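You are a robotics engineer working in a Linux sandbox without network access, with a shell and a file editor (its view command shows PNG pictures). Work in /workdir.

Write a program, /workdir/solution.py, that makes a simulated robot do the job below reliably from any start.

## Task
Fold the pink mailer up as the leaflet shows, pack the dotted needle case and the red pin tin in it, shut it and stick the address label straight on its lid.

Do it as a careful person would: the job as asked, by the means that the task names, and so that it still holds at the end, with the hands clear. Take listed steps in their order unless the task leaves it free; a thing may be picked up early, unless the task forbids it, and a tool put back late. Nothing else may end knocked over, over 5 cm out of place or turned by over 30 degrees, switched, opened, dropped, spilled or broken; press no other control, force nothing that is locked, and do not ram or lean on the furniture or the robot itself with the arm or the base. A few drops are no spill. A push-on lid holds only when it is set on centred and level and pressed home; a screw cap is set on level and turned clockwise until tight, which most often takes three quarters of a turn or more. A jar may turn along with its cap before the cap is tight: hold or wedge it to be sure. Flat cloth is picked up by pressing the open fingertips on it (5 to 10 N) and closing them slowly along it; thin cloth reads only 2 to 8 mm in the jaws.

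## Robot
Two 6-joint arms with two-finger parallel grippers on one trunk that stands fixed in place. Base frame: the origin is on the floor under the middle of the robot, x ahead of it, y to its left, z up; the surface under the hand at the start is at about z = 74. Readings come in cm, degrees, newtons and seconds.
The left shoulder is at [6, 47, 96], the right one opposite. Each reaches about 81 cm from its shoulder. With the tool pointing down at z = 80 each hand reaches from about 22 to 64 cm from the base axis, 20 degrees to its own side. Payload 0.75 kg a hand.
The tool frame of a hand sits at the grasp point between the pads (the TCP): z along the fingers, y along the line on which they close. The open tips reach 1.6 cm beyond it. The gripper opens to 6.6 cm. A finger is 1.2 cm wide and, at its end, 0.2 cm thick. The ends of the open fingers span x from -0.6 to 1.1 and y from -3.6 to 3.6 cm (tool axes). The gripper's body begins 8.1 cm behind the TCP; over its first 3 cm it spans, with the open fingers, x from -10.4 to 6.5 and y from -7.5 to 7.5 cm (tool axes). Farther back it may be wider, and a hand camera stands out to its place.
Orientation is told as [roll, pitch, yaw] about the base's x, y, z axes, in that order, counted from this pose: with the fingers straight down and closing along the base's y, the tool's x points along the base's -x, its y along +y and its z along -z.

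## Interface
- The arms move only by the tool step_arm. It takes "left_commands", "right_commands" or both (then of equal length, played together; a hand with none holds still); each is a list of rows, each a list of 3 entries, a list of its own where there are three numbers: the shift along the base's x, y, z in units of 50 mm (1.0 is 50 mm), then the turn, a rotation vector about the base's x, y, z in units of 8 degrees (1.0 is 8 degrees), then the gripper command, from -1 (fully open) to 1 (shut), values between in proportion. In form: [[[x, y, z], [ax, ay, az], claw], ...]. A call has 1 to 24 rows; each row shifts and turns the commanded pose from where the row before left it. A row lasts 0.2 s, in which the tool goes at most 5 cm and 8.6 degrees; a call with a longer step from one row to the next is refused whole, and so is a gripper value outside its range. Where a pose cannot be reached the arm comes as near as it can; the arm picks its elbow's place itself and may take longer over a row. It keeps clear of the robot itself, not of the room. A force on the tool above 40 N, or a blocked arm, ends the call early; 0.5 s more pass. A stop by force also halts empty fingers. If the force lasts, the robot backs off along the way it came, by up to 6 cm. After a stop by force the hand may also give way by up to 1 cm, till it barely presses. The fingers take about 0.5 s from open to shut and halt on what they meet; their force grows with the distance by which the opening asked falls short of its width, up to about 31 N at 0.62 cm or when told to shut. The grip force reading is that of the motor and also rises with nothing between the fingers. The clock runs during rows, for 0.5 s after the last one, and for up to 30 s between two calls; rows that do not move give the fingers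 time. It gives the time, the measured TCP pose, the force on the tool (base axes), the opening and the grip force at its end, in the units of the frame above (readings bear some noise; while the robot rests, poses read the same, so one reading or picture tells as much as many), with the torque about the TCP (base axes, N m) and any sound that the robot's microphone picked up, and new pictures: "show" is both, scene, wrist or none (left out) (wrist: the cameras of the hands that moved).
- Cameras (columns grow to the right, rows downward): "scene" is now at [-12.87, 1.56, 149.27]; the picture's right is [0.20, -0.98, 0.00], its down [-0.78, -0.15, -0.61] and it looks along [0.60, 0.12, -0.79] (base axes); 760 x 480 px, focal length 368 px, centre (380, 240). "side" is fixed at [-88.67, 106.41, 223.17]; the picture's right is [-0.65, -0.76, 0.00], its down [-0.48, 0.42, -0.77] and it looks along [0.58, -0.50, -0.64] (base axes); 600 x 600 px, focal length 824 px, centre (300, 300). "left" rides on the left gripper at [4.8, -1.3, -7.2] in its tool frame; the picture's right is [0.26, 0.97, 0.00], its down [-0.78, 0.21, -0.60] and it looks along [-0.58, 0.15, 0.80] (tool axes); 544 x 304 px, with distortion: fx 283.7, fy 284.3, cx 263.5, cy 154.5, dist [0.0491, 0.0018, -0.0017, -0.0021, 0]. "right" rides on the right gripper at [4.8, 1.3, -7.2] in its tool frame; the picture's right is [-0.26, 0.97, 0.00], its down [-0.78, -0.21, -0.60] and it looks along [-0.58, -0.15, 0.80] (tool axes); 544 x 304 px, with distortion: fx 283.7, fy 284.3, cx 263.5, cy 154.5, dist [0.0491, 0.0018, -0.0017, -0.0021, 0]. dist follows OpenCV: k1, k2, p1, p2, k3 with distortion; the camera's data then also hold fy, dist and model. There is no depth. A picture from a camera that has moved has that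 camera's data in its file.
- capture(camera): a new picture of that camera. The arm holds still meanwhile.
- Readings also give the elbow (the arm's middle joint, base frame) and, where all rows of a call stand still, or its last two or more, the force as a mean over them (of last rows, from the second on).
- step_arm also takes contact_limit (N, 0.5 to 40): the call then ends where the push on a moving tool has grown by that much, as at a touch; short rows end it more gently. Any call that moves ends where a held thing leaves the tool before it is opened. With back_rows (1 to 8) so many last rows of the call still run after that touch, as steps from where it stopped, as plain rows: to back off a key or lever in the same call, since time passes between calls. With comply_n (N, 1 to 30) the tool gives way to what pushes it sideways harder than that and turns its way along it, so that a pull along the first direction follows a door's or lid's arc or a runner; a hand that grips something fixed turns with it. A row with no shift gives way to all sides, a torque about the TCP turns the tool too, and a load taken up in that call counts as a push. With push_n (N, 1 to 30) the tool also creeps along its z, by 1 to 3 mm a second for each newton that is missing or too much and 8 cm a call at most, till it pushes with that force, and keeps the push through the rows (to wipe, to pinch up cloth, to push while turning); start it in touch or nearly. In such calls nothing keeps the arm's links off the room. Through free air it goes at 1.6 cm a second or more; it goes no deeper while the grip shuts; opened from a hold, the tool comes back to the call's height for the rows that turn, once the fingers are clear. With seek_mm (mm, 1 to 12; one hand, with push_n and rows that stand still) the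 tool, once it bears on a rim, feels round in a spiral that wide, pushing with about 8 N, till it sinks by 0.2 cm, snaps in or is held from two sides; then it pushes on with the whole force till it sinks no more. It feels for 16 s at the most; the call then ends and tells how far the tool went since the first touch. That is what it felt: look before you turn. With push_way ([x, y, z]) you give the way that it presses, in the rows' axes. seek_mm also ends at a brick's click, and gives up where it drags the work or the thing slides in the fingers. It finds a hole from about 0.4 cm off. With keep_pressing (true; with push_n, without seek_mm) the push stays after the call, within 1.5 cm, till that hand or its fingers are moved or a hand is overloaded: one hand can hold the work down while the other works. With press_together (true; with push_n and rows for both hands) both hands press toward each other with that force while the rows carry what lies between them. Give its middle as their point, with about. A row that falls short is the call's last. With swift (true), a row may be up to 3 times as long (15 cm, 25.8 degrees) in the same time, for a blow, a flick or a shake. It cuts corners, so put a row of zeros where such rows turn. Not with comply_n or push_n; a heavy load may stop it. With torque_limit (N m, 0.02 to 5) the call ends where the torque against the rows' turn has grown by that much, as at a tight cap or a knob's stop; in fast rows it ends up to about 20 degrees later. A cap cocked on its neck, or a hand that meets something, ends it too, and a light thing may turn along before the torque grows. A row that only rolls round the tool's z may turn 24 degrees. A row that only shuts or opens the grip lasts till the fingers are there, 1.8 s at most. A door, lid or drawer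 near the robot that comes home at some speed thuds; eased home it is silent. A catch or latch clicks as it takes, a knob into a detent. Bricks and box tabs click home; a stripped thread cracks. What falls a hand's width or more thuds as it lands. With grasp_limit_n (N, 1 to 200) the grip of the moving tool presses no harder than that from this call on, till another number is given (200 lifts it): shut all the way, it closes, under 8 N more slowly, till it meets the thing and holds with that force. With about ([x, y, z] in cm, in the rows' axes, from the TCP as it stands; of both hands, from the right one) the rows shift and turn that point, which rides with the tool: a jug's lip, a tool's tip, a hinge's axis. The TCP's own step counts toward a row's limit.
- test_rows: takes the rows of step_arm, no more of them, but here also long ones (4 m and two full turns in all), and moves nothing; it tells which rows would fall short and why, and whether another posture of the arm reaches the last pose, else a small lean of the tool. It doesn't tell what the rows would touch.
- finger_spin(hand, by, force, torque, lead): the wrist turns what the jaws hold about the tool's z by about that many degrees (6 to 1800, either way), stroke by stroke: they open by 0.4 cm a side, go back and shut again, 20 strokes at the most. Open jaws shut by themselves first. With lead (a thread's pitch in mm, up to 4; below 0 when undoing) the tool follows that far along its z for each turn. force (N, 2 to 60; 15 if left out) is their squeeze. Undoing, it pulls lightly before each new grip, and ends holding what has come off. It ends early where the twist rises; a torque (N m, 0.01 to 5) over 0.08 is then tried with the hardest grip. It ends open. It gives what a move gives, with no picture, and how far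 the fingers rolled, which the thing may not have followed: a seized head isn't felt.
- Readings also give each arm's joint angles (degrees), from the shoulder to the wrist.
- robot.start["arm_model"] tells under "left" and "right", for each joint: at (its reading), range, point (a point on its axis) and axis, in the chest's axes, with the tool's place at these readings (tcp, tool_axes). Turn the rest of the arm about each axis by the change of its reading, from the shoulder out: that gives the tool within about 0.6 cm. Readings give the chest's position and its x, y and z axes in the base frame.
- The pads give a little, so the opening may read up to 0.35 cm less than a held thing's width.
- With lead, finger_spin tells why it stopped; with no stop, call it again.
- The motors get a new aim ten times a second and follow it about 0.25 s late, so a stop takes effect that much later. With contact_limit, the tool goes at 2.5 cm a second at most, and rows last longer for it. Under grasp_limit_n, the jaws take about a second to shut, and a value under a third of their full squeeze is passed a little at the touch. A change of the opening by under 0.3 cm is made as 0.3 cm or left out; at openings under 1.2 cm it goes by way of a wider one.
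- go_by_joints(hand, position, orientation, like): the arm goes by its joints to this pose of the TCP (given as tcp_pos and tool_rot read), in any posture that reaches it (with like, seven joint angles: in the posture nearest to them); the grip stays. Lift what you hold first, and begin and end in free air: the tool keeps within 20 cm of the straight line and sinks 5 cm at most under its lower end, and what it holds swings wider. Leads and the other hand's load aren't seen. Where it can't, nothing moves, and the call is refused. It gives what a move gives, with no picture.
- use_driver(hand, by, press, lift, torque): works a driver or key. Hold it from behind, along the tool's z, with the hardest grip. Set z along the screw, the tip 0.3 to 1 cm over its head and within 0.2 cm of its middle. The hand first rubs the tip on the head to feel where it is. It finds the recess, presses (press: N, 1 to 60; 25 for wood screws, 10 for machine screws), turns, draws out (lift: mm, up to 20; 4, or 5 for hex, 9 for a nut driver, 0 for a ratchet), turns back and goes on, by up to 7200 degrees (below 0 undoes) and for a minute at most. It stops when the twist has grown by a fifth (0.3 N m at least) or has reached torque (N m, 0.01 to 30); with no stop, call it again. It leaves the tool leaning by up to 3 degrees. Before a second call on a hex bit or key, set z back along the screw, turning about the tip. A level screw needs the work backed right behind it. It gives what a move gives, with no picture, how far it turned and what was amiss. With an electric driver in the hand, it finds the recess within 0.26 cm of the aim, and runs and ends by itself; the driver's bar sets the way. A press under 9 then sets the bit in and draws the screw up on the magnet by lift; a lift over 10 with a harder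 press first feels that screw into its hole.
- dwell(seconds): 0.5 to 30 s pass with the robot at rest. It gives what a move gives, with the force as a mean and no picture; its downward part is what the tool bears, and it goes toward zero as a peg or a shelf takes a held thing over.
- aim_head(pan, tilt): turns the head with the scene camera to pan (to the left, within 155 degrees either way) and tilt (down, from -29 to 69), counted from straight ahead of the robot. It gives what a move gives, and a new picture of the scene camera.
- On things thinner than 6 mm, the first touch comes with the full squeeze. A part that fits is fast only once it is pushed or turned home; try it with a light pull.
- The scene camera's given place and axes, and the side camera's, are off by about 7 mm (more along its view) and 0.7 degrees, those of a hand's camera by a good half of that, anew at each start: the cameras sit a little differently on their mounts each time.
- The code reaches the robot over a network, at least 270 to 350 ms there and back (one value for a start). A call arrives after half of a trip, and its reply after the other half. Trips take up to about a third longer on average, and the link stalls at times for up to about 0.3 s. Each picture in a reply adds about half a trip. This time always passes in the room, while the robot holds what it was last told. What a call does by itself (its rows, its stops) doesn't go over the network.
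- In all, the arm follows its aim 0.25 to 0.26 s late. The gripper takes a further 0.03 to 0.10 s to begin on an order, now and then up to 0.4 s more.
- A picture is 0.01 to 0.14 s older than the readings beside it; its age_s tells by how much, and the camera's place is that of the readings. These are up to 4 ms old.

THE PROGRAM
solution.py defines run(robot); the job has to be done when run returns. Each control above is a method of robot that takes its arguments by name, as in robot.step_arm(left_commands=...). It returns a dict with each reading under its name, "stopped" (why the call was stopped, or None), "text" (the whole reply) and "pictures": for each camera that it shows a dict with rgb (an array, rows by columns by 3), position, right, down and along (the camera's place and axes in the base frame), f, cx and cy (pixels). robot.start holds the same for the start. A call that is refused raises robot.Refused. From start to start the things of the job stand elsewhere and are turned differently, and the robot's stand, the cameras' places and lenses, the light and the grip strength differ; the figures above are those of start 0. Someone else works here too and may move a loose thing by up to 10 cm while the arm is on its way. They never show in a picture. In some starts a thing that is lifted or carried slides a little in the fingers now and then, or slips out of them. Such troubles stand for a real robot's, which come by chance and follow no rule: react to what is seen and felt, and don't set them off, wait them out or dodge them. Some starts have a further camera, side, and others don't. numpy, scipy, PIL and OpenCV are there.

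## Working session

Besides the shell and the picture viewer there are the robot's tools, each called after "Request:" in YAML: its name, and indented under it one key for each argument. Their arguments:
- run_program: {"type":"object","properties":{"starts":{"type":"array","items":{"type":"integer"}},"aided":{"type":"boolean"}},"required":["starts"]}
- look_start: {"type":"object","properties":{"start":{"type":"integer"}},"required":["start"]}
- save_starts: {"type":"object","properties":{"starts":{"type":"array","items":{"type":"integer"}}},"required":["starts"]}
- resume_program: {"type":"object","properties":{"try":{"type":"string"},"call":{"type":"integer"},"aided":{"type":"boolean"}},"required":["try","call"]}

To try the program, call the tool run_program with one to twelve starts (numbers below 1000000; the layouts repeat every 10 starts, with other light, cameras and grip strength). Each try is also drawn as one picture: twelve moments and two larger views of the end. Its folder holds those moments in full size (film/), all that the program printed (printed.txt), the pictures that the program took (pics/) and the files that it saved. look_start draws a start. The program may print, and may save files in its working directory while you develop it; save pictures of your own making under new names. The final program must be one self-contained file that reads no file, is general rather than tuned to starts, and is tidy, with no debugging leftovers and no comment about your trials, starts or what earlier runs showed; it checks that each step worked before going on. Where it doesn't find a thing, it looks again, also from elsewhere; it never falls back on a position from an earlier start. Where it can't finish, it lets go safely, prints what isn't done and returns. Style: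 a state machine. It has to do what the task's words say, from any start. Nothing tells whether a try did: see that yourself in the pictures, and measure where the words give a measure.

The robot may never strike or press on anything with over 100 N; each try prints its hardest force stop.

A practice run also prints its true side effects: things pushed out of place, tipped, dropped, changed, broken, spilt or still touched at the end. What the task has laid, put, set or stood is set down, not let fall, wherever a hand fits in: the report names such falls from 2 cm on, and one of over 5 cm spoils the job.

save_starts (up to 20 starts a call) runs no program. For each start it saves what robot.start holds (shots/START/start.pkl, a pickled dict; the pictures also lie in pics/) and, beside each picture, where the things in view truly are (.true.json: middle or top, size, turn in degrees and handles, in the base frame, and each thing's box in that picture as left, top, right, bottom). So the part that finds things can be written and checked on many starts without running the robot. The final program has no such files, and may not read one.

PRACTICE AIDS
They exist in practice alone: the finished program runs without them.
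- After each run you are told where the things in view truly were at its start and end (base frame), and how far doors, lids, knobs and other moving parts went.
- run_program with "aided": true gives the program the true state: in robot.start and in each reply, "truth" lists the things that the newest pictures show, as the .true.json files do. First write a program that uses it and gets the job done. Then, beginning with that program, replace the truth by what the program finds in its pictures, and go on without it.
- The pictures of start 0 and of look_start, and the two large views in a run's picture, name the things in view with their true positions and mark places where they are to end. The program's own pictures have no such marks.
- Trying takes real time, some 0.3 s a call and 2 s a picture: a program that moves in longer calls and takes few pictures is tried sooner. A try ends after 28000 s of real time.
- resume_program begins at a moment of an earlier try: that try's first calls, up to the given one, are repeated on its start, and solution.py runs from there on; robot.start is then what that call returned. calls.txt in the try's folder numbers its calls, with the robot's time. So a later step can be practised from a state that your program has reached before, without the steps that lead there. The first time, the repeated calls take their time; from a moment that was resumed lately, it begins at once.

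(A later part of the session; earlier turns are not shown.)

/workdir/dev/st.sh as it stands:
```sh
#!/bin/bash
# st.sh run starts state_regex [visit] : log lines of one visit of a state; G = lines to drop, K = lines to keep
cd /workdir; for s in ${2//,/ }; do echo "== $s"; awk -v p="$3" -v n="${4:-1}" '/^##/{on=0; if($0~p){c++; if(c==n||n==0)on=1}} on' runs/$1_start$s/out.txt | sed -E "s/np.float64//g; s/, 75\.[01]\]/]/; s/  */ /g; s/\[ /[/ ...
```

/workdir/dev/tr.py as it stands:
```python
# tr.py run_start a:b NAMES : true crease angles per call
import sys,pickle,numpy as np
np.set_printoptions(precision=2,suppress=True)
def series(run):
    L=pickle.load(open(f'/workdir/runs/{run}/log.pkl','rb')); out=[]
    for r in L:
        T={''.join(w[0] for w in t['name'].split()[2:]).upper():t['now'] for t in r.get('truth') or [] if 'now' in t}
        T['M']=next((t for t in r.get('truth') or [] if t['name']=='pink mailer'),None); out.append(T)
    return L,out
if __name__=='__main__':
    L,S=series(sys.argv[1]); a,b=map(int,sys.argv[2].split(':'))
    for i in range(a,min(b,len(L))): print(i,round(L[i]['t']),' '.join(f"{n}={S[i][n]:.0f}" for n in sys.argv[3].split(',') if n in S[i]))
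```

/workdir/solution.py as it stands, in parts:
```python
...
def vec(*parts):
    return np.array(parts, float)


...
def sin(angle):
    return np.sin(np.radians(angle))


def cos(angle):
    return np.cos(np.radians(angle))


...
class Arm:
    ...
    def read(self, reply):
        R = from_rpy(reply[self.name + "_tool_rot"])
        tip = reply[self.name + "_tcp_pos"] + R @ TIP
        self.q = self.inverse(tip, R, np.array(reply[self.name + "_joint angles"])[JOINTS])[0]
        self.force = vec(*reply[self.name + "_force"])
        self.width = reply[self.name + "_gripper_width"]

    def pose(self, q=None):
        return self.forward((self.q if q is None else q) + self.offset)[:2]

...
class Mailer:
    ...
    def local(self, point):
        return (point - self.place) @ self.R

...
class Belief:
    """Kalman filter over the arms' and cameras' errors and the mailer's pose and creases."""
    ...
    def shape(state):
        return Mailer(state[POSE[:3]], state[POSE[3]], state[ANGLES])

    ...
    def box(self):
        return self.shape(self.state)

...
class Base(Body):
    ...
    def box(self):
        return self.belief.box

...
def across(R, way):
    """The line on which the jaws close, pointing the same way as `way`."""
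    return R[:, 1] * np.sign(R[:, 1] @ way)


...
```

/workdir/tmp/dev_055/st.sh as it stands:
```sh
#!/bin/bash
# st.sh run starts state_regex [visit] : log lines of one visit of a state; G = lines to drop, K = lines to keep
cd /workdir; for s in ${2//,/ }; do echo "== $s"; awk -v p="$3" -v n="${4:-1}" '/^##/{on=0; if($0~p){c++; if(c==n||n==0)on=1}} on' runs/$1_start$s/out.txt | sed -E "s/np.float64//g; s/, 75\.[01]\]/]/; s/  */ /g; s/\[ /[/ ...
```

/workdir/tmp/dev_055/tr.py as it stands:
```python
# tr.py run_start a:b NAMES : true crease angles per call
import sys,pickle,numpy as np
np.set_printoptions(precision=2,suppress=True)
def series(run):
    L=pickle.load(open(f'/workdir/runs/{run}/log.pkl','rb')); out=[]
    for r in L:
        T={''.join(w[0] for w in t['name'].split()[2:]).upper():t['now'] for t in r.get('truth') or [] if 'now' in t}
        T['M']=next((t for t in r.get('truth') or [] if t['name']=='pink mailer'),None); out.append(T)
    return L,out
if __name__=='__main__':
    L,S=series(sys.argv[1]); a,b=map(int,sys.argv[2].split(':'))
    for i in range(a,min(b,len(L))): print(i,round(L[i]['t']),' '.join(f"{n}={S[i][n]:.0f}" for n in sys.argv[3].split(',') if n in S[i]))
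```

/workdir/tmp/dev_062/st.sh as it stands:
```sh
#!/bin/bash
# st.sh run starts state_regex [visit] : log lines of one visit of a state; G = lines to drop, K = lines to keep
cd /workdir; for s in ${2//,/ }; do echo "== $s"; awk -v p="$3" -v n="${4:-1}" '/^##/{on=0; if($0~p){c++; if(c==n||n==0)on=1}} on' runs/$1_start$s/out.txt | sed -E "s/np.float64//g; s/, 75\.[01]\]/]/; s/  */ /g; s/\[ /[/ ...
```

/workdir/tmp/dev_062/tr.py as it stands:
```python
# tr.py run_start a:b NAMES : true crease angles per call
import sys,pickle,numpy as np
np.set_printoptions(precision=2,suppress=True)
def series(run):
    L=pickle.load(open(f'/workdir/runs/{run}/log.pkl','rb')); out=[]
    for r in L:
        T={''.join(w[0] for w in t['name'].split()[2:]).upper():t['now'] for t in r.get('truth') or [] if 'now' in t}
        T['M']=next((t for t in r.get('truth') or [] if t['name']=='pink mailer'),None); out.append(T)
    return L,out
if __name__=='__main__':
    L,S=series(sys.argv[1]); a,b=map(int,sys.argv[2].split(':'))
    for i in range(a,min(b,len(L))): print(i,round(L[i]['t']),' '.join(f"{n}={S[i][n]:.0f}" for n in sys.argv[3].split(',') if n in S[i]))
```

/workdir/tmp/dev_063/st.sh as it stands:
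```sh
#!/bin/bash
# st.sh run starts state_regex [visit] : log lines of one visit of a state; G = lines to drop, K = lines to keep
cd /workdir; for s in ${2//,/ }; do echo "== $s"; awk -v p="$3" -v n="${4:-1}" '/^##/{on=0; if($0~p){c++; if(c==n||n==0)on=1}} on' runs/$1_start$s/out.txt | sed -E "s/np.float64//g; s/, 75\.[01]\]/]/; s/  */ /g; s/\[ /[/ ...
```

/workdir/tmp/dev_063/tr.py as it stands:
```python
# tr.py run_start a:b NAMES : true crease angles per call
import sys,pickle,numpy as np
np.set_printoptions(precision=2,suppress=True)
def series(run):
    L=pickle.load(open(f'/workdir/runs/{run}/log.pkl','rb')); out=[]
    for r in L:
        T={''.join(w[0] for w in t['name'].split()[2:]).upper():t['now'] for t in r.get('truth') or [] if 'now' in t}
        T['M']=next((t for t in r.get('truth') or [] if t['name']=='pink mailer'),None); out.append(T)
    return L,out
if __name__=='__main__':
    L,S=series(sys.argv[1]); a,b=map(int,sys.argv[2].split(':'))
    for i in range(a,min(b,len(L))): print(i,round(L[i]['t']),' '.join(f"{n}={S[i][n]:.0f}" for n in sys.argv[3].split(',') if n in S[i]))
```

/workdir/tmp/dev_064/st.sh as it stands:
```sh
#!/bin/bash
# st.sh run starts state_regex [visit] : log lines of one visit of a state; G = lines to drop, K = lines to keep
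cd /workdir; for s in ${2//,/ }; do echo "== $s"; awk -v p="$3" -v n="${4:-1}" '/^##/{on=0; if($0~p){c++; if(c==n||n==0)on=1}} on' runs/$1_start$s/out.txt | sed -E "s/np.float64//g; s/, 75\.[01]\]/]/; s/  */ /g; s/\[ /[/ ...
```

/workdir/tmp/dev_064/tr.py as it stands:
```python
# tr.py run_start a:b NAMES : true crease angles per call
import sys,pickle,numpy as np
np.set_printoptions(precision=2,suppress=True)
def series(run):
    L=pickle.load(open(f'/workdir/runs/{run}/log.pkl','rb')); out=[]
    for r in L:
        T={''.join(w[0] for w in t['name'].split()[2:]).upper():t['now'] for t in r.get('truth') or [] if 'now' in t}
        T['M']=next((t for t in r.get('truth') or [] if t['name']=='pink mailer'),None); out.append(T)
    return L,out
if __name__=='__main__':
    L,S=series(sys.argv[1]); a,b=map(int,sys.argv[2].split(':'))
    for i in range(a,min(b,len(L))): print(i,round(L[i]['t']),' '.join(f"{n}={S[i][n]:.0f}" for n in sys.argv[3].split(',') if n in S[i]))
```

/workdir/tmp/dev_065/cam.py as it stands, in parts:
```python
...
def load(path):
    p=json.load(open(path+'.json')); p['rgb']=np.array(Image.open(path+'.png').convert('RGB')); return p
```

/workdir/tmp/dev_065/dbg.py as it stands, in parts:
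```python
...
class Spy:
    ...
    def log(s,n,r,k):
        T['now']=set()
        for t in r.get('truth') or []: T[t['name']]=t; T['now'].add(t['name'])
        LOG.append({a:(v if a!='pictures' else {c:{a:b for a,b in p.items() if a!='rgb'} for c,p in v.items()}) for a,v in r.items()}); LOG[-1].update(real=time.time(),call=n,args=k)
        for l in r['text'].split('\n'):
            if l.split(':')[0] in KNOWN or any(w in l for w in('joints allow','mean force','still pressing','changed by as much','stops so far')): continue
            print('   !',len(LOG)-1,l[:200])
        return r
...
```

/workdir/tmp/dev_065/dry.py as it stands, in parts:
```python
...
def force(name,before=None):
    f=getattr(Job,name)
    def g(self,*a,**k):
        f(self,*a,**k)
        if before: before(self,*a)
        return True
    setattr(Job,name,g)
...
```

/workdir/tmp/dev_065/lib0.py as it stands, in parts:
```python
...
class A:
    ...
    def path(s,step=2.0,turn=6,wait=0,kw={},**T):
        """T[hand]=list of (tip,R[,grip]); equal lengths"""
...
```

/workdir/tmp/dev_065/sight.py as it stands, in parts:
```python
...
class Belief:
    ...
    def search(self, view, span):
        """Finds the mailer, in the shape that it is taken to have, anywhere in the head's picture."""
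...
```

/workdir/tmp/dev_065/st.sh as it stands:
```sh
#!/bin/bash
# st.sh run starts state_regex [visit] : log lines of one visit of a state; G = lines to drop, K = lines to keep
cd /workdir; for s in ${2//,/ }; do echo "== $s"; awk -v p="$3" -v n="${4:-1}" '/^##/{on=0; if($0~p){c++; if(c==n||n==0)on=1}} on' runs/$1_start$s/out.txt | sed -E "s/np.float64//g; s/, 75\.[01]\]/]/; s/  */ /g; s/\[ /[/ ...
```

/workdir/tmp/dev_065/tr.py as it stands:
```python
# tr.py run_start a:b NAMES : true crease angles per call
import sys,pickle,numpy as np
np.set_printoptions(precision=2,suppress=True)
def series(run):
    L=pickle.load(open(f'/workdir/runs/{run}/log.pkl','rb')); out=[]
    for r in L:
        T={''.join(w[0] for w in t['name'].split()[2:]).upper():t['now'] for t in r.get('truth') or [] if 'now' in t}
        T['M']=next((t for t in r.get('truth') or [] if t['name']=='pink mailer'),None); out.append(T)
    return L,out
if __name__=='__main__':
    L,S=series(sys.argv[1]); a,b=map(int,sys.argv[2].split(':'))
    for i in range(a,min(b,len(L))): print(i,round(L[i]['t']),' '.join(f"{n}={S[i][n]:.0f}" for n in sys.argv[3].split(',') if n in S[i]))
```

```bash
cd /workdir; cat > tmp/w5.py <<'E'
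import sys,re,pickle,glob; sys.path.insert(0,'dev')
from tr import series
G={}; exec(open('/workdir/solution.py').read(),G); globals().update({k:v for k,v in G.items() if not k.startswith('__')})
# fingertips and roof in the (v,z) plane relative to the lid's hinge
for spec in sys.argv[1].split(','):
    r,k=spec.split(':'); run=glob.glob(f'runs/06[4-9]*_start{r}')[-1][5:]; L,S=series(run); txt=open(f'runs/{run}/out.txt').read()
    n=int(re.findall(r'## shut the lid n (\d+)',txt)[int(k)])
    c=min((pickle.load(open(x,'rb')) for x in glob.glob(f'runs/{run}/ck_*shut_the_lid.pkl')),key=lambda c:abs(c['call']-n))
    a=object.__new__(Arm); vars(a).update(c['arms'][1]); box=Belief.shape(c['state']); print('==',spec,n,'believed lid %.0f tuck %.0f'%(box.angle['lid'],box.angle['tuck']))
    for i in range(n+3,n+int(sys.argv[2])):
        if 'right_tcp_pos' not in L[i] or 'L' not in S[i]: continue
        a.read(L[i]); tip,R=a.pose(); b=across(R,box.v); l,t=S[i]['L'],S[i].get('TF',np.nan)
        f,g=[(box.local(tip+s*b*a.width/2)-(0,5.15,5.46))[1:] for s in (-1,1)]
        cr=9.88*vec(-sin(l),cos(l)); d=vec(-sin(l+t),cos(l+t)); nn=vec(cos(l+t),sin(l+t)); dl=vec(-sin(l),cos(l)); nl=vec(cos(l),sin(l))
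        print(i,f"L={l:.0f} TF={t:.0f} FW={S[i].get('FW',0):.0f} front r={(f-cr)@d:.1f} n={(f-cr)@nn:.1f} back r={g@dl:.1f} n={g@nl:.1f} edge{cr+4.82*d} w={a.width:.1f}/{L[i]['right_gripper_force']} F{a.force@box.R} Fl{L[i]['left_force'][2]:.0f}",(L[i]['stopped'] or '')[11:40])
E
python3 tmp/w5.py 59:0,58:1,58:2,61:1,55:0,57:0 15
```

```text
== 59:0 320 believed lid -15 tuck 64
323 L=-14 TF=61 FW=90 front r=1.3 n=0.8 back r=12.6 n=3.9 edge[-1.12 12.89] w=4.8/0.0 F[0.1 0.8 1.1] Fl21 
324 L=51 TF=88 FW=90 front r=4.4 n=0.2 back r=6.2 n=-0.1 edge[-10.86   2.64] w=6.0/0.5 F[ 1.5  -1.01  0.3 ] Fl3 row 15 (right hand): the held
325 L=50 TF=90 FW=90 front r=4.5 n=0.2 back r=6.1 n=-0.1 edge[-10.7    2.64] w=6.0/0.2 F[-2.89  2.31  1.4 ] Fl19 
326 L=54 TF=122 FW=90 front r=4.1 n=0.3 back r=5.5 n=0.1 edge[-8.37  1.05] w=4.5/1.0 F[-3.6  -0.58  1.3 ] Fl21 
327 L=53 TF=131 FW=90 front r=4.2 n=0.4 back r=5.7 n=-0.1 edge[-7.59  1.12] w=3.8/2.1 F[-5.49  2.63  0.5 ] Fl21 
328 L=55 TF=127 FW=90 front r=4.0 n=0.4 back r=5.9 n=-0.1 edge[-7.89  0.84] w=3.8/3.5 F[-3.19  3.01 -0.1 ] Fl21 
329 L=55 TF=128 FW=90 front r=4.0 n=0.4 back r=5.9 n=-0.1 edge[-7.88  0.84] w=3.8/2.4 F[ 4.69 -1.32  2.9 ] Fl20 
330 L=65 TF=134 FW=90 front r=3.4 n=0.5 back r=6.3 n=-0.2 edge[-7.38 -0.33] w=3.1/4.1 F[0.01 1.5  2.1 ] Fl2 row 5 (right hand): the held 
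331 L=67 TF=134 FW=90 front r=3.4 n=0.5 back r=6.4 n=-0.2 edge[-7.4  -0.68] w=3.1/4.4 F[-2.89  2.71  2.2 ] Fl21 
332 L=68 TF=129 FW=90 front r=3.1 n=0.5 back r=6.7 n=-0.2 edge[-7.74 -0.98] w=3.1/4.4 F[-3.18  4.11  0.5 ] Fl21 
333 L=72 TF=115 FW=90 front r=2.6 n=0.6 back r=7.6 n=-0.2 edge[-8.85 -1.67] w=3.0/2.9 F[2.3  0.39 0.6 ] Fl20 
334 L=77 TF=100 FW=90 front r=0.5 n=1.8 back r=7.5 n=-0.1 edge[-9.87 -2.56] w=4.2/0.2 F[ 1.5  -0.71  1.8 ] Fl20 
== 58:1 352 believed lid 0 tuck 64
355 L=1 TF=56 FW=90 front r=1.6 n=0.7 back r=11.4 n=3.7 edge[-4.27 12.47] w=4.6/0.1 F[-1.01 -0.27  1.1 ] Fl21 
356 L=31 TF=89 FW=90 front r=5.7 n=-1.3 back r=6.5 n=-0.2 edge[-9.26  6.02] w=6.0/1.8 F[-0.31 -0.29  1.1 ] Fl3 row 15 (right hand): the held
357 L=34 TF=85 FW=90 front r=5.7 n=-1.3 back r=6.5 n=-0.2 edge[-9.78  5.78] w=6.1/10.5 F[-1.21  3.53  6.1 ] Fl22 
358 L=-10 TF=106 FW=90 front r=4.7 n=0.2 back r=9.6 n=0.1 edge[-3.11  9.22] w=4.8/9.0 F[-1.09 -3.57 -7.3 ] Fl18 
359 L=-7 TF=92 FW=0 front r=2.1 n=11.3 back r=22.1 n=2.2 edge[-3.67 10.18] w=4.8/10.2 F[-0.58  0.62 -3.8 ] Fl-1 
361 L=1 TF=72 FW=90 front r=15.7 n=3.7 back r=18.1 n=-13.7 edge[-4.71 11.35] w=6.6/0.1 F[-1.55  1.84  0.6 ] Fl1 
366 L=-2 TF=62 FW=89 front r=16.8 n=-0.2 back r=17.3 n=-14.8 edge[-3.72 12.32] w=6.6/0.1 F[-0.89  0.52  0.6 ] Fl-1 
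== 58:2 395 believed lid -0 tuck 64
398 L=1 TF=63 FW=89 front r=1.6 n=0.8 back r=11.5 n=3.5 edge[-4.45 12.04] w=4.6/0.0 F[-0.6  0.   0.7] Fl18 
399 L=49 TF=95 FW=90 front r=4.6 n=0.4 back r=6.1 n=-0.1 edge[-10.3    2.66] w=5.9/0.9 F[-3.49  2.42  1.3 ] Fl15 
400 L=47 TF=95 FW=90 front r=4.7 n=0.4 back r=6.3 n=-0.1 edge[-10.2    3.01] w=5.9/0.4 F[ 0.81  1.5  -0.2 ] Fl17 
401 L=52 TF=91 FW=90 front r=4.4 n=0.5 back r=6.2 n=-0.1 edge[-10.7    2.33] w=5.9/0.4 F[-1.1   0.71  3.2 ] Fl18 
402 L=52 TF=124 FW=90 front r=4.2 n=0.5 back r=5.7 n=-0.1 edge[-8.15  1.31] w=4.3/0.8 F[-2.5   0.52  2.5 ] Fl17 
403 L=56 TF=131 FW=90 front r=3.9 n=0.6 back r=5.9 n=-0.1 edge[-7.59  0.78] w=3.7/2.5 F[-6.19  1.94 -0.4 ] Fl17 
404 L=55 TF=128 FW=90 front r=4.0 n=0.6 back r=5.9 n=-0.2 edge[-7.82  0.83] w=3.9/2.8 F[-3.98  3.62  0.  ] Fl17 
405 L=55 TF=128 FW=90 front r=4.0 n=0.6 back r=6.0 n=-0.2 edge[-7.82  0.9 ] w=3.9/2.7 F[2.1  0.39 0.  ] Fl17 
406 L=65 TF=133 FW=90 front r=3.4 n=0.7 back r=6.6 n=-0.1 edge[-7.47 -0.41] w=3.2/3.5 F[-2.57  4.22  2.6 ] Fl17 
407 L=69 TF=130 FW=90 front r=3.1 n=0.7 back r=6.7 n=-0.1 edge[-7.67 -1.05] w=3.2/4.8 F[-0.19  2.    2.5 ] Fl17 
408 L=70 TF=123 FW=90 front r=2.8 n=0.8 back r=7.3 n=-0.1 edge[-8.2  -1.38] w=3.1/3.2 F[1.11 1.59 0.7 ] Fl19 
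409 L=75 TF=101 FW=90 front r=0.7 n=1.8 back r=7.3 n=-0.1 edge[-9.87 -2.24] w=4.3/0.8 F[ 3.   -0.62  2.6 ] Fl16 
== 61:1 372 believed lid -0 tuck 64
375 L=50 TF=92 FW=90 front r=4.5 n=0.5 back r=6.3 n=-0.2 edge[-10.57   2.51] w=5.9/0.9 F[-3.19  1.13  1.4 ] Fl16 
376 L=50 TF=125 FW=90 front r=4.5 n=0.6 back r=5.6 n=-0.1 edge[-8.    1.55] w=4.5/1.0 F[-3.21 -0.97  1.9 ] Fl16 
377 L=50 TF=124 FW=90 front r=4.6 n=0.5 back r=5.5 n=-0.1 edge[-8.02  1.62] w=4.5/1.6 F[ 2.08 -1.72  0.3 ] Fl16 
378 L=48 TF=126 FW=90 front r=4.7 n=0.6 back r=5.5 n=-0.1 edge[-7.88  1.85] w=4.5/1.7 F[ 2.59 -1.22  0.6 ] Fl15 
379 L=51 TF=130 FW=90 front r=4.4 n=0.7 back r=5.8 n=-0.3 edge[-7.55  1.39] w=4.0/2.8 F[-4.29  1.44  0.6 ] Fl15 
380 L=52 TF=129 FW=90 front r=4.4 n=0.7 back r=5.9 n=-0.3 edge[-7.68  1.22] w=4.0/3.2 F[-2.27  3.72  1.1 ] Fl16 
381 L=56 TF=128 FW=90 front r=4.1 n=0.8 back r=5.9 n=-0.3 edge[-7.9  0.7] w=4.0/3.5 F[0.21 1.6  2.7 ] Fl15 
382 L=62 TF=132 FW=90 front r=3.6 n=0.8 back r=6.2 n=-0.2 edge[-7.52  0.04] w=3.5/2.5 F[ 1.58 -1.91  2.5 ] Fl2 row 2 (right hand): the held 
383 L=68 TF=137 FW=90 front r=3.2 n=0.9 back r=6.5 n=-0.3 edge[-7.16 -0.62] w=3.0/3.3 F[ 1.29 -1.21  3.3 ] Fl0 row 7 (right hand): the held 
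384 L=70 TF=136 FW=90 front r=3.1 n=0.9 back r=6.6 n=-0.2 edge[-7.15 -0.89] w=3.1/4.2 F[-1.27  3.11  3.4 ] Fl14 
385 L=71 TF=130 FW=90 front r=2.8 n=0.9 back r=7.1 n=-0.2 edge[-7.63 -1.23] w=3.0/3.2 F[-1.58  2.11  0.5 ] Fl14 
386 L=70 TF=126 FW=90 front r=2.7 n=1.0 back r=7.4 n=-0.2 edge[-7.94 -1.28] w=3.0/2.7 F[ 1.9   0.18 -0.4 ] Fl16 
== 55:0 363 believed lid -14 tuck 64
366 L=-13 TF=59 FW=90 front r=1.8 n=0.6 back r=12.6 n=3.4 edge[-1.28 12.96] w=4.8/0.1 F[ 0.42 -0.27  1.  ] Fl20 
367 L=53 TF=86 FW=90 front r=4.2 n=0.2 back r=6.1 n=0.1 edge[-11.04   2.27] w=6.1/0.2 F[-3.87  0.82  0.9 ] Fl21 
368 L=56 TF=122 FW=90 front r=3.6 n=0.3 back r=5.6 n=0.4 edge[-8.38  0.64] w=4.5/1.2 F[-2.24 -2.37  2.6 ] Fl22 
369 L=54 TF=127 FW=90 front r=4.1 n=0.3 back r=5.7 n=-0.0 edge[-7.9   0.92] w=3.9/1.9 F[-2.58 -0.39  1.1 ] Fl21 
370 L=56 TF=126 FW=90 front r=4.1 n=0.4 back r=5.8 n=-0.1 edge[-8.06  0.73] w=4.0/3.0 F[-3.55  0.55  1.5 ] Fl20 
371 L=55 TF=126 FW=90 front r=4.1 n=0.4 back r=5.9 n=-0.2 edge[-8.03  0.85] w=4.0/2.6 F[ 2.52 -0.12  0.4 ] Fl21 
372 L=57 TF=134 FW=90 front r=4.0 n=0.6 back r=5.9 n=-0.3 edge[-7.36  0.69] w=3.4/3.5 F[-0.21  0.09  1.2 ] Fl3 row 2 (right hand): the held 
373 L=65 TF=136 FW=90 front r=3.7 n=0.6 back r=6.2 n=-0.2 edge[-7.23 -0.37] w=3.2/3.9 F[-3.46  3.56  2.5 ] Fl21 
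374 L=68 TF=130 FW=90 front r=3.3 n=0.7 back r=6.6 n=-0.3 edge[-7.66 -0.95] w=3.2/4.6 F[-3.26  4.88  1.2 ] Fl22 
375 L=70 TF=121 FW=90 front r=2.9 n=0.8 back r=7.3 n=-0.2 edge[-8.36 -1.29] w=3.1/3.2 F[1.97 0.44 0.1 ] Fl23 
376 L=76 TF=100 FW=90 front r=0.6 n=1.8 back r=7.4 n=-0.1 edge[-9.87 -2.49] w=4.2/0.2 F[ 0.94 -0.53  2.  ] Fl22 
377 L=91 TF=88 FW=89 front r=-0.6 n=1.7 back r=7.4 n=-0.1 edge[-9.92 -5.04] w=4.2/0.0 F[1.03 2.38 5.8 ] Fl20 
== 57:0 337 believed lid -14 tuck 64
340 L=-13 TF=60 FW=90 front r=1.4 n=0.7 back r=12.5 n=3.7 edge[-1.2  12.93] w=4.8/0.0 F[0.71 0.59 0.9 ] Fl20 
341 L=51 TF=88 FW=90 front r=4.4 n=0.3 back r=6.3 n=0.0 edge[-10.83   2.64] w=6.0/0.6 F[-2.48  1.34  1.2 ] Fl20 
342 L=48 TF=121 FW=90 front r=4.4 n=0.3 back r=5.7 n=0.1 edge[-8.27  1.88] w=4.6/0.9 F[-2.3  -0.26  2.3 ] Fl21 
343 L=53 TF=120 FW=90 front r=4.2 n=0.4 back r=5.6 n=0.0 edge[-8.44  1.13] w=4.6/2.6 F[ 0.18 -1.1   4.3 ] Fl21 
344 L=57 TF=128 FW=90 front r=3.8 n=0.4 back r=5.8 n=0.0 edge[-7.89  0.55] w=3.8/2.7 F[-3.46  2.56  0.6 ] Fl21 
345 L=57 TF=127 FW=90 front r=3.8 n=0.4 back r=5.9 n=0.0 edge[-7.98  0.56] w=3.8/3.2 F[-2.25  2.64  1.3 ] Fl22 
346 L=57 TF=126 FW=90 front r=3.8 n=0.4 back r=6.0 n=0.0 edge[-7.99  0.6 ] w=3.8/2.8 F[ 3.79 -0.37  1.8 ] Fl22 
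347 L=63 TF=130 FW=90 front r=3.3 n=0.4 back r=6.1 n=-0.0 edge[-7.7  -0.19] w=3.4/3.7 F[-0.01 -0.8   1.9 ] Fl5 row 2 (right hand): the held 
348 L=71 TF=134 FW=90 front r=3.0 n=0.4 back r=6.4 n=0.0 edge[-7.3  -1.09] w=3.0/3.9 F[ 0.79 -0.31  1.4 ] Fl4 row 7 (right hand): the held 
349 L=72 TF=133 FW=90 front r=3.0 n=0.4 back r=6.4 n=-0.0 edge[-7.34 -1.29] w=3.0/4.6 F[-1.65  2.93  2.9 ] Fl21 
350 L=74 TF=110 FW=90 front r=2.5 n=0.5 back r=7.6 n=-0.0 edge[-9.16 -2.07] w=3.1/2.6 F[-2.39  0.34 -0.5 ] Fl23 
351 L=72 TF=106 FW=90 front r=2.3 n=0.4 back r=7.8 n=0.1 edge[-9.54 -1.83] w=3.0/1.0 F[ 0.05 -2.6   0.6 ] Fl24 
```

```bash
cd /workdir; cat > tmp/w6.py <<'E'
import sys,re,pickle,glob,numpy as np
for r in sys.argv[1].split(','):
    run=glob.glob(f'runs/06[4-9]*_start{r}')[-1]; L=pickle.load(open(run+'/log.pkl','rb')); txt=open(f'{run}/out.txt').read()
    ns=[int(x) for x in re.findall(r'## shut the lid n (\d+)',txt)]
    if not ns: continue
    out={}
    for i in range(ns[-1]+4):
        T={t['name']:t for t in L[i].get('truth') or []}
        if 'pink mailer' in T:
            m=T['pink mailer']; y=np.radians(m['yaw'])
            for nm in ('dotted needle case','red pin tin'):
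                if nm in T:
                    d=np.subtract(T[nm]['centre'],m['centre']); out[nm]=f"{nm[-4:]}@{i} u{d[0]*np.cos(y)+d[1]*np.sin(y):.1f} v{-d[0]*np.sin(y)+d[1]*np.cos(y):.1f} z{d[2]:.1f} y{T[nm]['yaw']-m['yaw']:.0f} t{T[nm]['tilt']}"+(f" {T[nm].get('size')}" if r==sys.argv[1][:2] else '')
    print(r,ns,*out.values(),re.findall(r'down \[.*?\]',txt))
E
python3 tmp/w6.py 59,58,61,52,53,55,56,57,60,65,67,48,42,43; grep -n "BERTHS\|THINGS" dev/things.py dev/pack.py | head; python3 tmp/w5.py 59:0 22 | tail -7
```

```text
59 [320, 425] case@428 u-4.4 v1.0 z1.0 y-89 t0 [8.0, 5.2, 1.6]  tin@428 u2.9 v0.9 z1.0 y-79 t0 [5.0, 5.0, 1.6] ['down [-3.28  0.54  1.74]', 'down [3.15 0.81 1.02]', 'down [ 2.44 -4.14  6.94]', 'down [ 2.48 -3.95  6.83]', 'down [ 0.6 -0.7  0.8]']
58 [309, 352, 395] case@398 u-4.2 v-0.6 z1.0 y-88 t0  tin@398 u1.0 v-0.0 z1.0 y115 t0 ['down [-3.29  0.23  0.83]', 'down [3.31 0.4  0.9 ]', 'down [ 2.5  -4.1   6.93]']
61 [330, 372] case@375 u-4.0 v0.4 z1.0 y269 t0  tin@375 u1.6 v2.1 z1.0 y62 t0 ['down [-3.37  0.52  0.76]', 'down [3.22 0.64 0.8 ]', 'down [ 2.43 -4.    6.79]']
52 [428] case@431 u-3.9 v0.5 z0.9 y89 t0  tin@431 u3.0 v0.8 z1.0 y151 t0 ['down [-3.24  0.71  0.84]', 'down [3.2  0.43 0.99]', 'down [ 2.75 -4.11  5.65]', 'down [-0.9 -3.   1.4]']
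53 [347, 392] case@395 u-3.8 v0.6 z1.0 y95 t0  tin@395 u3.3 v2.5 z1.0 y28 t0 ['down [-3.45  1.31  0.64]', 'down [3.34 0.11 1.4 ]', 'down [ 2.74 -4.17  5.67]', 'down [-0.5 -2.7  1.3]']
55 [363] case@366 u-3.9 v0.7 z1.0 y267 t0  tin@366 u2.8 v0.8 z1.0 y95 t0 ['down [-3.43  0.78  1.14]', 'down [3.33 0.65 1.36]', 'down [ 2.59 -4.33  5.52]', 'down [ 0.7 -0.1  1.4]']
56 [318] case@321 u-3.6 v0.4 z1.0 y269 t0  tin@321 u3.0 v0.4 z1.0 y-80 t0 ['down [-3.27  0.6   0.78]', 'down [3.15 0.65 0.83]', 'down [ 2.57 -4.31  5.7 ]', 'down [ 0.5 -1.9  1.1]']
57 [337] case@340 u-3.7 v0.8 z1.0 y89 t0  tin@340 u3.2 v0.6 z1.0 y191 t0 ['down [-3.36  0.47  0.68]', 'down [3.18 0.65 0.8 ]', 'down [ 2.6  -4.2   5.68]', 'down [-0.3 -1.3  1. ]']
60 [344, 388] case@391 u-3.5 v0.2 z1.0 y96 t0  tin@391 u3.1 v0.0 z1.0 y8 t0 ['down [-3.38  0.19  0.76]', 'down [3.17 0.59 0.74]', 'down [ 2.7  -4.17  5.78]', 'down [-1.  -3.   1.7]']
65 [387] case@390 u-3.8 v0.6 z0.9 y267 t0  tin@390 u2.8 v0.5 z1.0 y96 t0 ['down [-3.51  0.14  0.87]', 'down [3.4  0.38 1.34]', 'down [ 2.7  -4.24  5.49]', 'down [-0.5 -1.6  1.9]']
67 [330, 372] case@375 u-3.8 v0.7 z1.0 y91 t0  tin@375 u2.2 v1.2 z1.0 y192 t0 ['down [-3.41  0.66  0.74]', 'down [3.12 0.37 0.83]', 'down [ 2.69 -4.15  5.68]', 'down [-0.8 -2.7  1.6]']
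48 [285, 327] case@330 u-3.9 v0.3 z1.0 y-87 t0  tin@330 u2.8 v0.4 z1.0 y138 t0 ['down [-3.38  0.64  0.93]', 'down [3.2  0.74 0.93]', 'down [ 2.68 -3.9   6.24]', 'down [ 2.68 -4.22  5.68]', 'down [-0.3 -1.   0.4]']
42 [299, 322] case@325 u-3.4 v0.3 z1.0 y92 t0  tin@325 u3.3 v0.8 z1.0 y151 t0 ['down [-3.38  0.65  0.85]', 'down [3.25 0.46 0.93]', 'down [ 2.73 -4.43  5.69]', 'down [-0.1 -1.6  0.8]']
43 [307] case@310 u-3.5 v0.4 z1.0 y92 t0  tin@310 u3.0 v0.6 z1.0 y32 t0 ['down [-3.44  0.91  0.71]', 'down [3.19 0.44 1.3 ]', 'down [ 2.63 -4.31  5.58]', 'down [-0.9 -1.8  2.1]']
dev/things.py:13:THINGS = {"needle case": (np.array(oblong(7.9, 5.1, 0.1) + oblong(7.9, 5.1, 0.8) + oblong(7.3, 4.5, 1.45)), 8.0, 5.2),
dev/things.py:60:        self.name, (corners, length, width) = name, THINGS[name]
dev/pack.py:4:BERTHS = {"needle case": (-3.2, 0.4), "pin tin": (3.2, 0.3)}    # where the things lie in the box, (u, v)
dev/pack.py:85:        return abs(arm.width - THINGS[thing.name][2]) < 0.5
dev/pack.py:90:        above, side = max(start[2] - self.level, 0.2), np.sign(BERTHS[name][0])
dev/pack.py:96:        berth = box.at(*BERTHS[name], SKIN + above + 0.5)
dev/pack.py:121:        for u, lean in ((0.6 * BERTHS[name][0], 0), (-3, 22)):
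334 L=77 TF=100 FW=90 front r=0.5 n=1.8 back r=7.5 n=-0.1 edge[-9.87 -2.56] w=4.2/0.2 F[ 1.5  -0.71  1.8 ] Fl20 
335 L=80 TF=98 FW=90 front r=-0.0 n=1.6 back r=7.4 n=-0.1 edge[-9.88 -3.1 ] w=4.1/0.1 F[ 7.68 -4.24 20.7 ] Fl20 
336 L=81 TF=98 FW=90 front r=-0.1 n=1.6 back r=7.4 n=-0.0 edge[-9.9 -3.2] w=4.1/0.0 F[ 7.28 -3.83 20.9 ] Fl21 
337 L=78 TF=99 FW=90 front r=-5.8 n=1.1 back r=7.7 n=5.8 edge[-9.92 -2.81] w=4.2/0.0 F[-0.1  0.  -1. ] Fl-1 
339 L=78 TF=99 FW=90 front r=-3.6 n=0.6 back r=4.7 n=5.3 edge[-9.92 -2.81] w=6.6/0.1 F[-1.99  1.41 -0.6 ] Fl6 
340 L=78 TF=99 FW=90 front r=-3.6 n=0.6 back r=4.7 n=5.3 edge[-9.92 -2.79] w=6.6/0.1 F[-1.49  1.61 -0.8 ] Fl20 
341 L=78 TF=99 FW=90 front r=-3.6 n=0.6 back r=4.7 n=5.3 edge[-9.92 -2.79] w=6.6/0.2 F[-1.49  1.31 -1.3 ] Fl20 
```

```bash
cd /workdir; cat dev/pack.py
```

```text
# ------------------------------------------------------- packing, labelling

BERTHS = {"needle case": (-3.2, 0.4), "pin tin": (3.2, 0.3)}    # where the things lie in the box, (u, v)
LABEL_U, LABEL_V, BITE = 2.3, 15.55, 1.2                        # the label's place on the lid; how much of it is pinched


def tell(seen):
    return seen and (seen.place, round(seen.yaw, 1), round(seen.misfit, 2), round(seen.whole, 2))


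class Packer(Closer):
    def find(self, name):
        """Looks for a loose thing with the head, the hands drawn aside in various ways, then with a hand."""
        level = self.level + FEEDER * (name == "label")
        arm = self.right if name == "label" else self.left
        for aside, pan in ((vec(0, 0, 0), 0), (vec(-2, 9, 8), 15), (vec(-1, -24, 9), 15)):
            poses = {hand: self.rest_pose(hand) for hand in self.arms}
            poses[arm] = poses[arm][0] + aside * (1, arm.side, 1), poses[arm][1]
            self.travel(poses, OPEN, grasp_limit_n=200)
            self.note(self.robot.aim_head(pan=pan * arm.side, tilt=52))
            seen = spot(name, self.view("scene"), level)
            self.report("  find", name, tell(seen))
            if seen:
                return seen
        for x, y in ((34, 24), (50, 24), (34, 38), (50, 38)):
            self.travel({arm: (vec(x, y * arm.side, 100), leaning(Z, -X))}, show="wrist")
            seen = spot(name, self.view(arm.name), level, 0.3)
            if seen:
                return seen
        return None

    def inspect(self, arm, thing, R, distance=9):
        """Looks at a thing from close by, following it if it has been moved; None if it is not seen."""
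        for _ in range(3):
            self.travel({arm: (gaze(arm, thing.place + Z, R, distance), R)}, OPEN, show="wrist", grasp_limit_n=200)
            seen = spot(thing.name, self.view(arm.name), thing.place[2], 0.3, thing.place)
            self.report("  inspect", thing.name, tell(seen))
            if seen is None or np.linalg.norm(seen.place - thing.place) < 2.5:
                return seen
            thing = seen
        return None

    def packing_stance(self):
        return leaning(Z - 0.2 * self.box.v, self.box.v)

    def grasp_stance(self, arm, thing):
        """The best tool axes for taking a thing across its width."""
        ways = [thing.along, -thing.along] if thing.name == "needle case" else [vec(*way, 0) for way in COMPASS[::3]]
        out, card = unit((thing.place - arm.points[0]) * (1, 1, 0)), self.box.edges()[0]
        roll, options = arm.posture(self.box.place, self.packing_stance())[0][5], []
        for way in ways:
            for lean in (0, 0.1, 0.2):
                R = leaning(Z - 0.2 * way - lean * (out - way * (out @ way)), way)
                body = np.vstack([hull(thing.place, R), hull(gaze(arm, thing.place + Z, R, 9), R)])
                free = min(ease(arm, thing.place + 9 * Z, R), ease(arm, thing.place, R),
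                           5 * gap(body, card), 5 * clearance(body, self.blocks), 12)
                options.append((free - 40 * lean - 0.02 * abs(arm.posture(thing.place, R)[0][5] - roll), R))
                if free == 12:
                    break
        return max(options, key=lambda option: option[0])[1]

    def pick(self, arm, thing):
        """Takes a thing from the board; True if it is in the jaws."""
        R = self.grasp_stance(arm, thing)
        for close in (False, True):
            if close:
                self.go(arm, Way(thing.place + 4 * Z, R), Way(thing.place + 2.8 * Z, rows=3), Way(), show="wrist")
                seen = spot(thing.name, self.view(arm.name), thing.place[2], 0.3, thing.place, 2.5)
                self.report("  near", tell(seen))
            else:
                seen = self.inspect(arm, thing, R)
            if seen is None:
                return False
            thing = seen
            if thing.name == "needle case":
                twist = (thing.yaw - np.degrees(np.arctan2(R[1, 0], R[0, 0])) + 90) % 180 - 90
                if abs(twist) > 25:
                    return False
                R = turn(Z * twist) @ R
        tip = vec(*thing.place[:2], self.level + 0.3 if thing.place[2] > self.level - 0.6 else self.level - 0.3)
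        self.go(arm, Way(tip + 2 * Z, R, rows=2), Way(tip + 0.6 * Z, rows=3), Way(tip, rows=3), Way())
        self.grip(arm, SHUT, 25)
        self.report("  picked", arm.width, arm.tip - tip, arm.force)
        return abs(arm.width - THINGS[thing.name][2]) < 0.5

    def stow(self, arm, name):
        """Carries the thing in the jaws low to the box and sets it down inside, tilted clear of the side wall."""
        watcher, (start, _) = self.other(arm), arm.pose()
        above, side = max(start[2] - self.level, 0.2), np.sign(BERTHS[name][0])
        self.go(arm, Way(start + 2.7 * Z, rows=4), holding=True)
        self.move({arm: arm.swing_to(vec(*self.box.at(-25, -1)[:2], start[2] + 2.7), self.packing_stance()),
                   watcher: watcher.swing_to(*self.look_pose(1))}, step=2.5, holding=True, show="wrist")
        self.glance(watcher)
        box, R = self.box, turn(-12 * side * self.box.v) @ self.packing_stance()
        berth = box.at(*BERTHS[name], SKIN + above + 0.5)
        hover = berth - 6.7 * (R[:, 2] - box.v * (R[:, 2] @ box.v))
        self.go(arm, Way(box.at(-15, 0, 7.3 + above)), Way(hover + 0.2 * Z), Way(hover, R, rows=2), Way(), step=2, holding=True, show="wrist")
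        tip, axes = arm.pose()
        axes = axes @ turn(-11.3 * Y) @ np.diag([1.0, -1, -1])
        seen = spot(name, self.view(arm.name).within(tip, axes), -above, 0.3, -above * Z, 4)
        self.report("  held", arm.width, tell(seen))
        shift = box.v * (0 if seen is None else np.clip(-seen.place[0], -1.0, 1.0))
        self.go(arm, Way(0.8 * hover + 0.2 * berth + shift, rows=2), Way(0.15 * hover + 0.85 * berth + shift, rows=5),
                Way(berth + shift - 0.1 * Z, rows=4), Way(), free=False, holding=True)
        self.report("  down", box.local(arm.tip), arm.force, arm.width)
        self.insist(arm, Way(), Way(berth + shift, grip=jaws(arm.width + 0.7), rows=3), Way(rows=2),
                    Way(berth + shift - 2.5 * R[:, 2], rows=3), Way(berth + shift - 7 * R[:, 2]))
        self.report("  released")

    def set_aside(self, arm):
        """Sets the thing in the jaws down on the board beside the box."""
        tip, R, free = arm.tip, self.packing_stance(), self.box.at(-24, -1)
        high = tip[2] if self.box.local(tip)[0] < -20 else self.level + 8
        self.go(arm, Way(vec(*tip[:2], high), rows=3))
        self.go(arm, *arm.swing_to(vec(*free[:2], high), R), Way(free + 2 * Z), Way(free + 0.3 * Z, rows=4), Way(grip=OPEN, rows=4), step=2)

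    def lies_inside(self, arm, name):
        """Whether a thing shows on the floor of the box from one of two places above it."""
        box = self.box
        for u, lean in ((0.6 * BERTHS[name][0], 0), (-3, 22)):
            self.travel({arm: (box.at(u, -1, 8), turn(-lean * box.v) @ self.packing_stance())}, OPEN, show="wrist", grasp_limit_n=200)
            seen = spot(name, self.view(arm.name), box.place[2] + SKIN, 0.3, box.place, 6.5)
            self.report("  lies", tell(seen), seen and box.local(seen.place))
            if seen:
                break
        self.go(arm, Way(box.at(-19, -1.5, 11)))
        return seen is not None

    @staticmethod
    def label_stance(along, rise):
        """Tool axes for fingers that point along a label, dipping by this angle, one above the other."""
        return aim(along * cos(rise) - Z * sin(rise), np.cross(along, Z))

    def take_label(self, arm, label):
        """Pinches the end of the label that stands over the feeder's edge, and peels it off."""
        label = self.inspect(arm, label, self.label_stance(label.along, 78), 8)
        if label is None or abs(label.yaw) > 45:
            return False
        along, R = label.along, self.label_stance(label.along, 30)
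        tip = label.place - (3.75 - BITE) * along
        self.go(arm, Way(tip + 6 * Z, self.label_stance(along, 42)), Way(rows=2), swing=3)
        self.go(arm, Way(tip - 1.8 * along + 3.5 * Z, grip=jaws(3.6)), Way(tip - 1.8 * along + 0.5 * Z, rows=3), Way(), show="wrist")
        seen = spot("label", self.view(arm.name), label.place[2], 0.3, label.place)
        self.report("  near", tell(seen))
        if seen and seen.whole > 0.55 and seen.along @ along > 0.99 and np.linalg.norm(seen.place - label.place) < 1.2:
            tip = seen.place - (3.75 - BITE) * along
        self.go(arm, Way(tip - 1.0 * along, self.label_stance(along, 38), rows=2), Way(tip, R, rows=4), Way(),
                Way(grip=jaws(1.5), rows=2), Way(grip=SHUT, rows=5))
        self.report("  pinched", arm.width, arm.force)
        self.go(arm, *[Way(tip + up * Z + on * along, rows=5) for up, on in ((1.5, 0.2), (3.5, 0.8), (6, 1.5))])
        return True

    def held_label(self, arm, view):
        """The middle of the far edge of the label in the jaws and the way in which it points, or None."""
        tip, R = arm.pose()
        axes = turn(-4 * R[:, 0]) @ np.column_stack([R[:, 2], -R[:, 0], -R[:, 1]])
        seen = spot("label", view.within(tip, axes), 0, 0.3, (3.75 - BITE) * X, 3)
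        self.report("  in hand", tell(seen))
        return seen and (tip + axes @ (seen.place + 3.75 * seen.along), axes @ seen.along)

    def lay_label(self, arm, helper):
        """Sets the far edge of the label on the lid, lays it down towards the near edge and lets it go under the other hand."""
        box = self.box
        middle = box.at(LABEL_U, LABEL_V, -SKIN, "lid")
        far, R, reach = middle + 3.75 * box.v, self.label_stance(box.v, 30), 7.5 - BITE
        watch = stance(box, -1, 40, 0, 90)
        self.go(arm, *arm.swing_to(far - reach * R[:, 2] + 6 * Z, R), step=2.5)
        self.travel({arm: (far - reach * R[:, 2] + 2 * Z, R), helper: (gaze(helper, middle + 2 * Z, watch, 10), watch)}, show="wrist")
        view = self.view(helper.name)
        held = self.held_label(arm, view)
        if held is None:
            return False
        edge, way = held
        twist = turn(Z * np.degrees(np.arctan2(way @ box.u, way @ box.v)))
        chord, R = twist @ (arm.tip - edge), twist @ arm.pose()[1]
        self.report("  chord", box.local(edge), chord @ box.R, rotvec(twist))
        slope, ways = np.degrees(np.arctan2(chord[2], -chord @ box.v)), [Way(far + chord + 0.8 * Z, R, rows=3), Way(far + chord, rows=4)]
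        for k in np.linspace(0, 1, 5)[1:]:
            ways.append(Way(far + (1 - 0.01 * k) * turn(k * (slope - 5) * box.u) @ chord, turn(4 * k * box.u) @ R, rows=3))
        self.go(arm, *ways[:2], show="wrist")
        self.report("  edge down", arm.force)
        self.go(arm, *ways[2:], Way(), show="wrist")
        self.view(helper.name)
        self.report("  laid", box.local(arm.tip), arm.force)
        press = stance(box, -1, 30, -8, 90)
        self.approach({helper: (middle + 1.8 * box.v + 0.1 * Z, press)}, {helper: SHUT}, 5)
        self.press(helper, 7)
        tip, R = arm.aimed
        self.insist(arm, Way(), Way(tip + 0.35 * Z, grip=jaws(0.9), rows=4), Way(rows=2),
                    Way(tip + 0.8 * Z - 0.6 * box.v, self.label_stance(box.v, 41), rows=3),
                    Way(tip + 1.6 * Z - 1.8 * box.v, self.label_stance(box.v, 48), rows=5), Way(tip + 5 * Z - 2.1 * box.v + 8 * box.u))
        self.report("  let go")
        self.travel({arm: (box.at(15, -2, 14), self.label_stance(X, 90))})
        return True

    def smooth_label(self, arm, holder):
        """Strokes the label down from its far end to its near one while the other hand holds the box."""
        box = self.box
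        middle, R = box.at(LABEL_U, LABEL_V, -SKIN, "lid"), stance(box, -1, 22, 0, 90)
        self.approach({holder: (box.at(8.1, 0, 5.8), stance(box, 1, 40, 0, -90))}, {holder: SHUT}, 4)
        self.press(holder, 20)
        for aside in (0, -2, 2):
            start = middle + (aside + 0.4) * box.u + 3.2 * box.v + 0.3 * Z
            self.go(arm, Way(push=np.zeros(3)), Way(arm.aimed[0] * (1, 1, 0) + (middle[2] + 2) * Z, grip=SHUT, rows=2),
                    Way(start + 1.7 * Z, R, rows=3), Way(start, rows=3))
            self.go(arm, Way(rows=4), Way(start - 8 * box.v, rows=16), Way(), free=False, push_n=4, push_way=[0, 0, -1])
            self.report("  stroked", box.local(arm.tip), arm.force)
        self.leave(arm, holder, back=7)
        self.travel({arm: (gaze(arm, middle, R, 9), R), holder: self.look_pose(1)}, OPEN, show="wrist")
        seen = spot("label", self.view(arm.name), middle[2], 0.3, middle, 4)
        self.report("  label", tell(seen), seen and box.local(seen.place))
        return seen
```

```bash
cd /workdir; K='down\|released\|lies\|held\|glance' X='s/\[[0-9. ]*,[0-9., -]*\] uvz/uvz/; s/M\[.*//' W=150 dev/st.sh 065 59,58,61,52,55,57 "pack the needle" 0 | grep -v "^$" | grep -v "glance\|held"; python3 - <<'E'
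import pickle,numpy as np,re
for r in (59,58,61,55,52):
    L=pickle.load(open(f'/workdir/runs/065_start{r}/log.pkl','rb')); txt=open(f'/workdir/runs/065_start{r}/out.txt').read()
    n=int(re.search(r'## pack the pin tin n (\d+)',txt).group(1)); last=None; out=[]
    for i in range(n-4,len(L)):
        T={t['name']:t for t in L[i].get('truth') or []}
        if 'pink mailer' in T and 'dotted needle case' in T:
            m=T['pink mailer']; y=np.radians(m['yaw']); d=np.subtract(T['dotted needle case']['centre'],m['centre']); u=d[0]*np.cos(y)+d[1]*np.sin(y)
            if last is None or abs(u-last)>0.15: out.append(f'{i}:{u:.1f}'); last=u
    print(r,n,*out)
E
```

```text
== 59
 down [-3.28 0.54 1.74] [-4.5 4.3 14.7] 5.2 | uvz[-3.7 0.8 1.9] yaw-88/20 
 released | uvz[-3.92 0.83 1.1] yaw-88 
 lies (array([36.3 , 3.02, 75.16]), (2.6), (0.03), (0.25)) [-3.99 0.59 0.14] | uvz[-3.92 0.83 1.1] yaw-88 
== 58
 down [-3.29 0.23 0.83] [-1. -2.2 10.5] 5.1 | uvz[-3.29 0.46 1.6] yaw-90/13 
 released | uvz[-3.49 0.46 1.1] yaw-90 
 lies (array([34.71, 2.45, 75.19]), (-89.2), (0.03), (0.25)) [-4.81 -0.93 0.14] | uvz[-3.49 0.46 1.1] yaw-90 
== 61
 down [-3.37 0.52 0.76] [-1.3 0.3 11.3] 5.1 | uvz[-3.4 0.6 1.6] yaw-90/12 
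 released | uvz[-3.5 0.8 1.1] yaw-90 
 lies (array([37.12, 3.47, 75.08]), (0.0), (0.03), (0.31)) [-3.43 0.68 0.13] | uvz[-3.5 0.8 1.1] yaw-90 
== 52
 down [-3.24 0.71 0.84] [-1.9 -1.1 7.2] 5.1 | uvz[-3.4 0.6 1.7] yaw90/12 
 released | uvz[-3.6 0.6 1.1] yaw89 
 lies (array([35.93, 2.31, 74.56]), (0.0), (0.08), (0.36)) [-3.34 0.33 -0.52] | uvz[-3.6 0.6 1.1] yaw89 
== 55
 down [-3.43 0.78 1.14] [-1.9 0.5 7.6] 5.12 | uvz[-3.35 0.67 2.3] yaw268/16 
 released | uvz[-3.57 0.85 1.1] yaw268 
 lies (array([37.18, 2.88, 75.18]), (-9.3), (0.02), (0.28)) [-3.4 0.79 -0.01] | uvz[-3.57 0.85 1.1] yaw268 
== 57
 down [-3.36 0.47 0.68] [0.1 -0.7 6.4] 5.1 | uvz[-3.3 0.8 1.6] yaw90/12 
 released | uvz[-3.5 0.7 1.1] yaw90 
 lies (array([34.92, 3.68, 75.08]), (87.6), (0.03), (0.28)) [-4.78 -0.56 0.14] | uvz[-3.5 0.7 1.1] yaw90 
59 240 236:-3.7 237:-3.9 257:-4.1 294:-4.6 359:-4.4 445:-4.2 466:-4.0
58 228 224:-3.3 225:-3.5 359:-4.2 411:-4.0 449:-4.2
61 249 245:-3.4 260:-3.6 335:-3.9 389:-3.7 463:-3.9
55 282 278:-3.4 279:-3.6 313:-3.8
52 344 340:-3.4 341:-3.6 355:-3.8 416:-4.0
```

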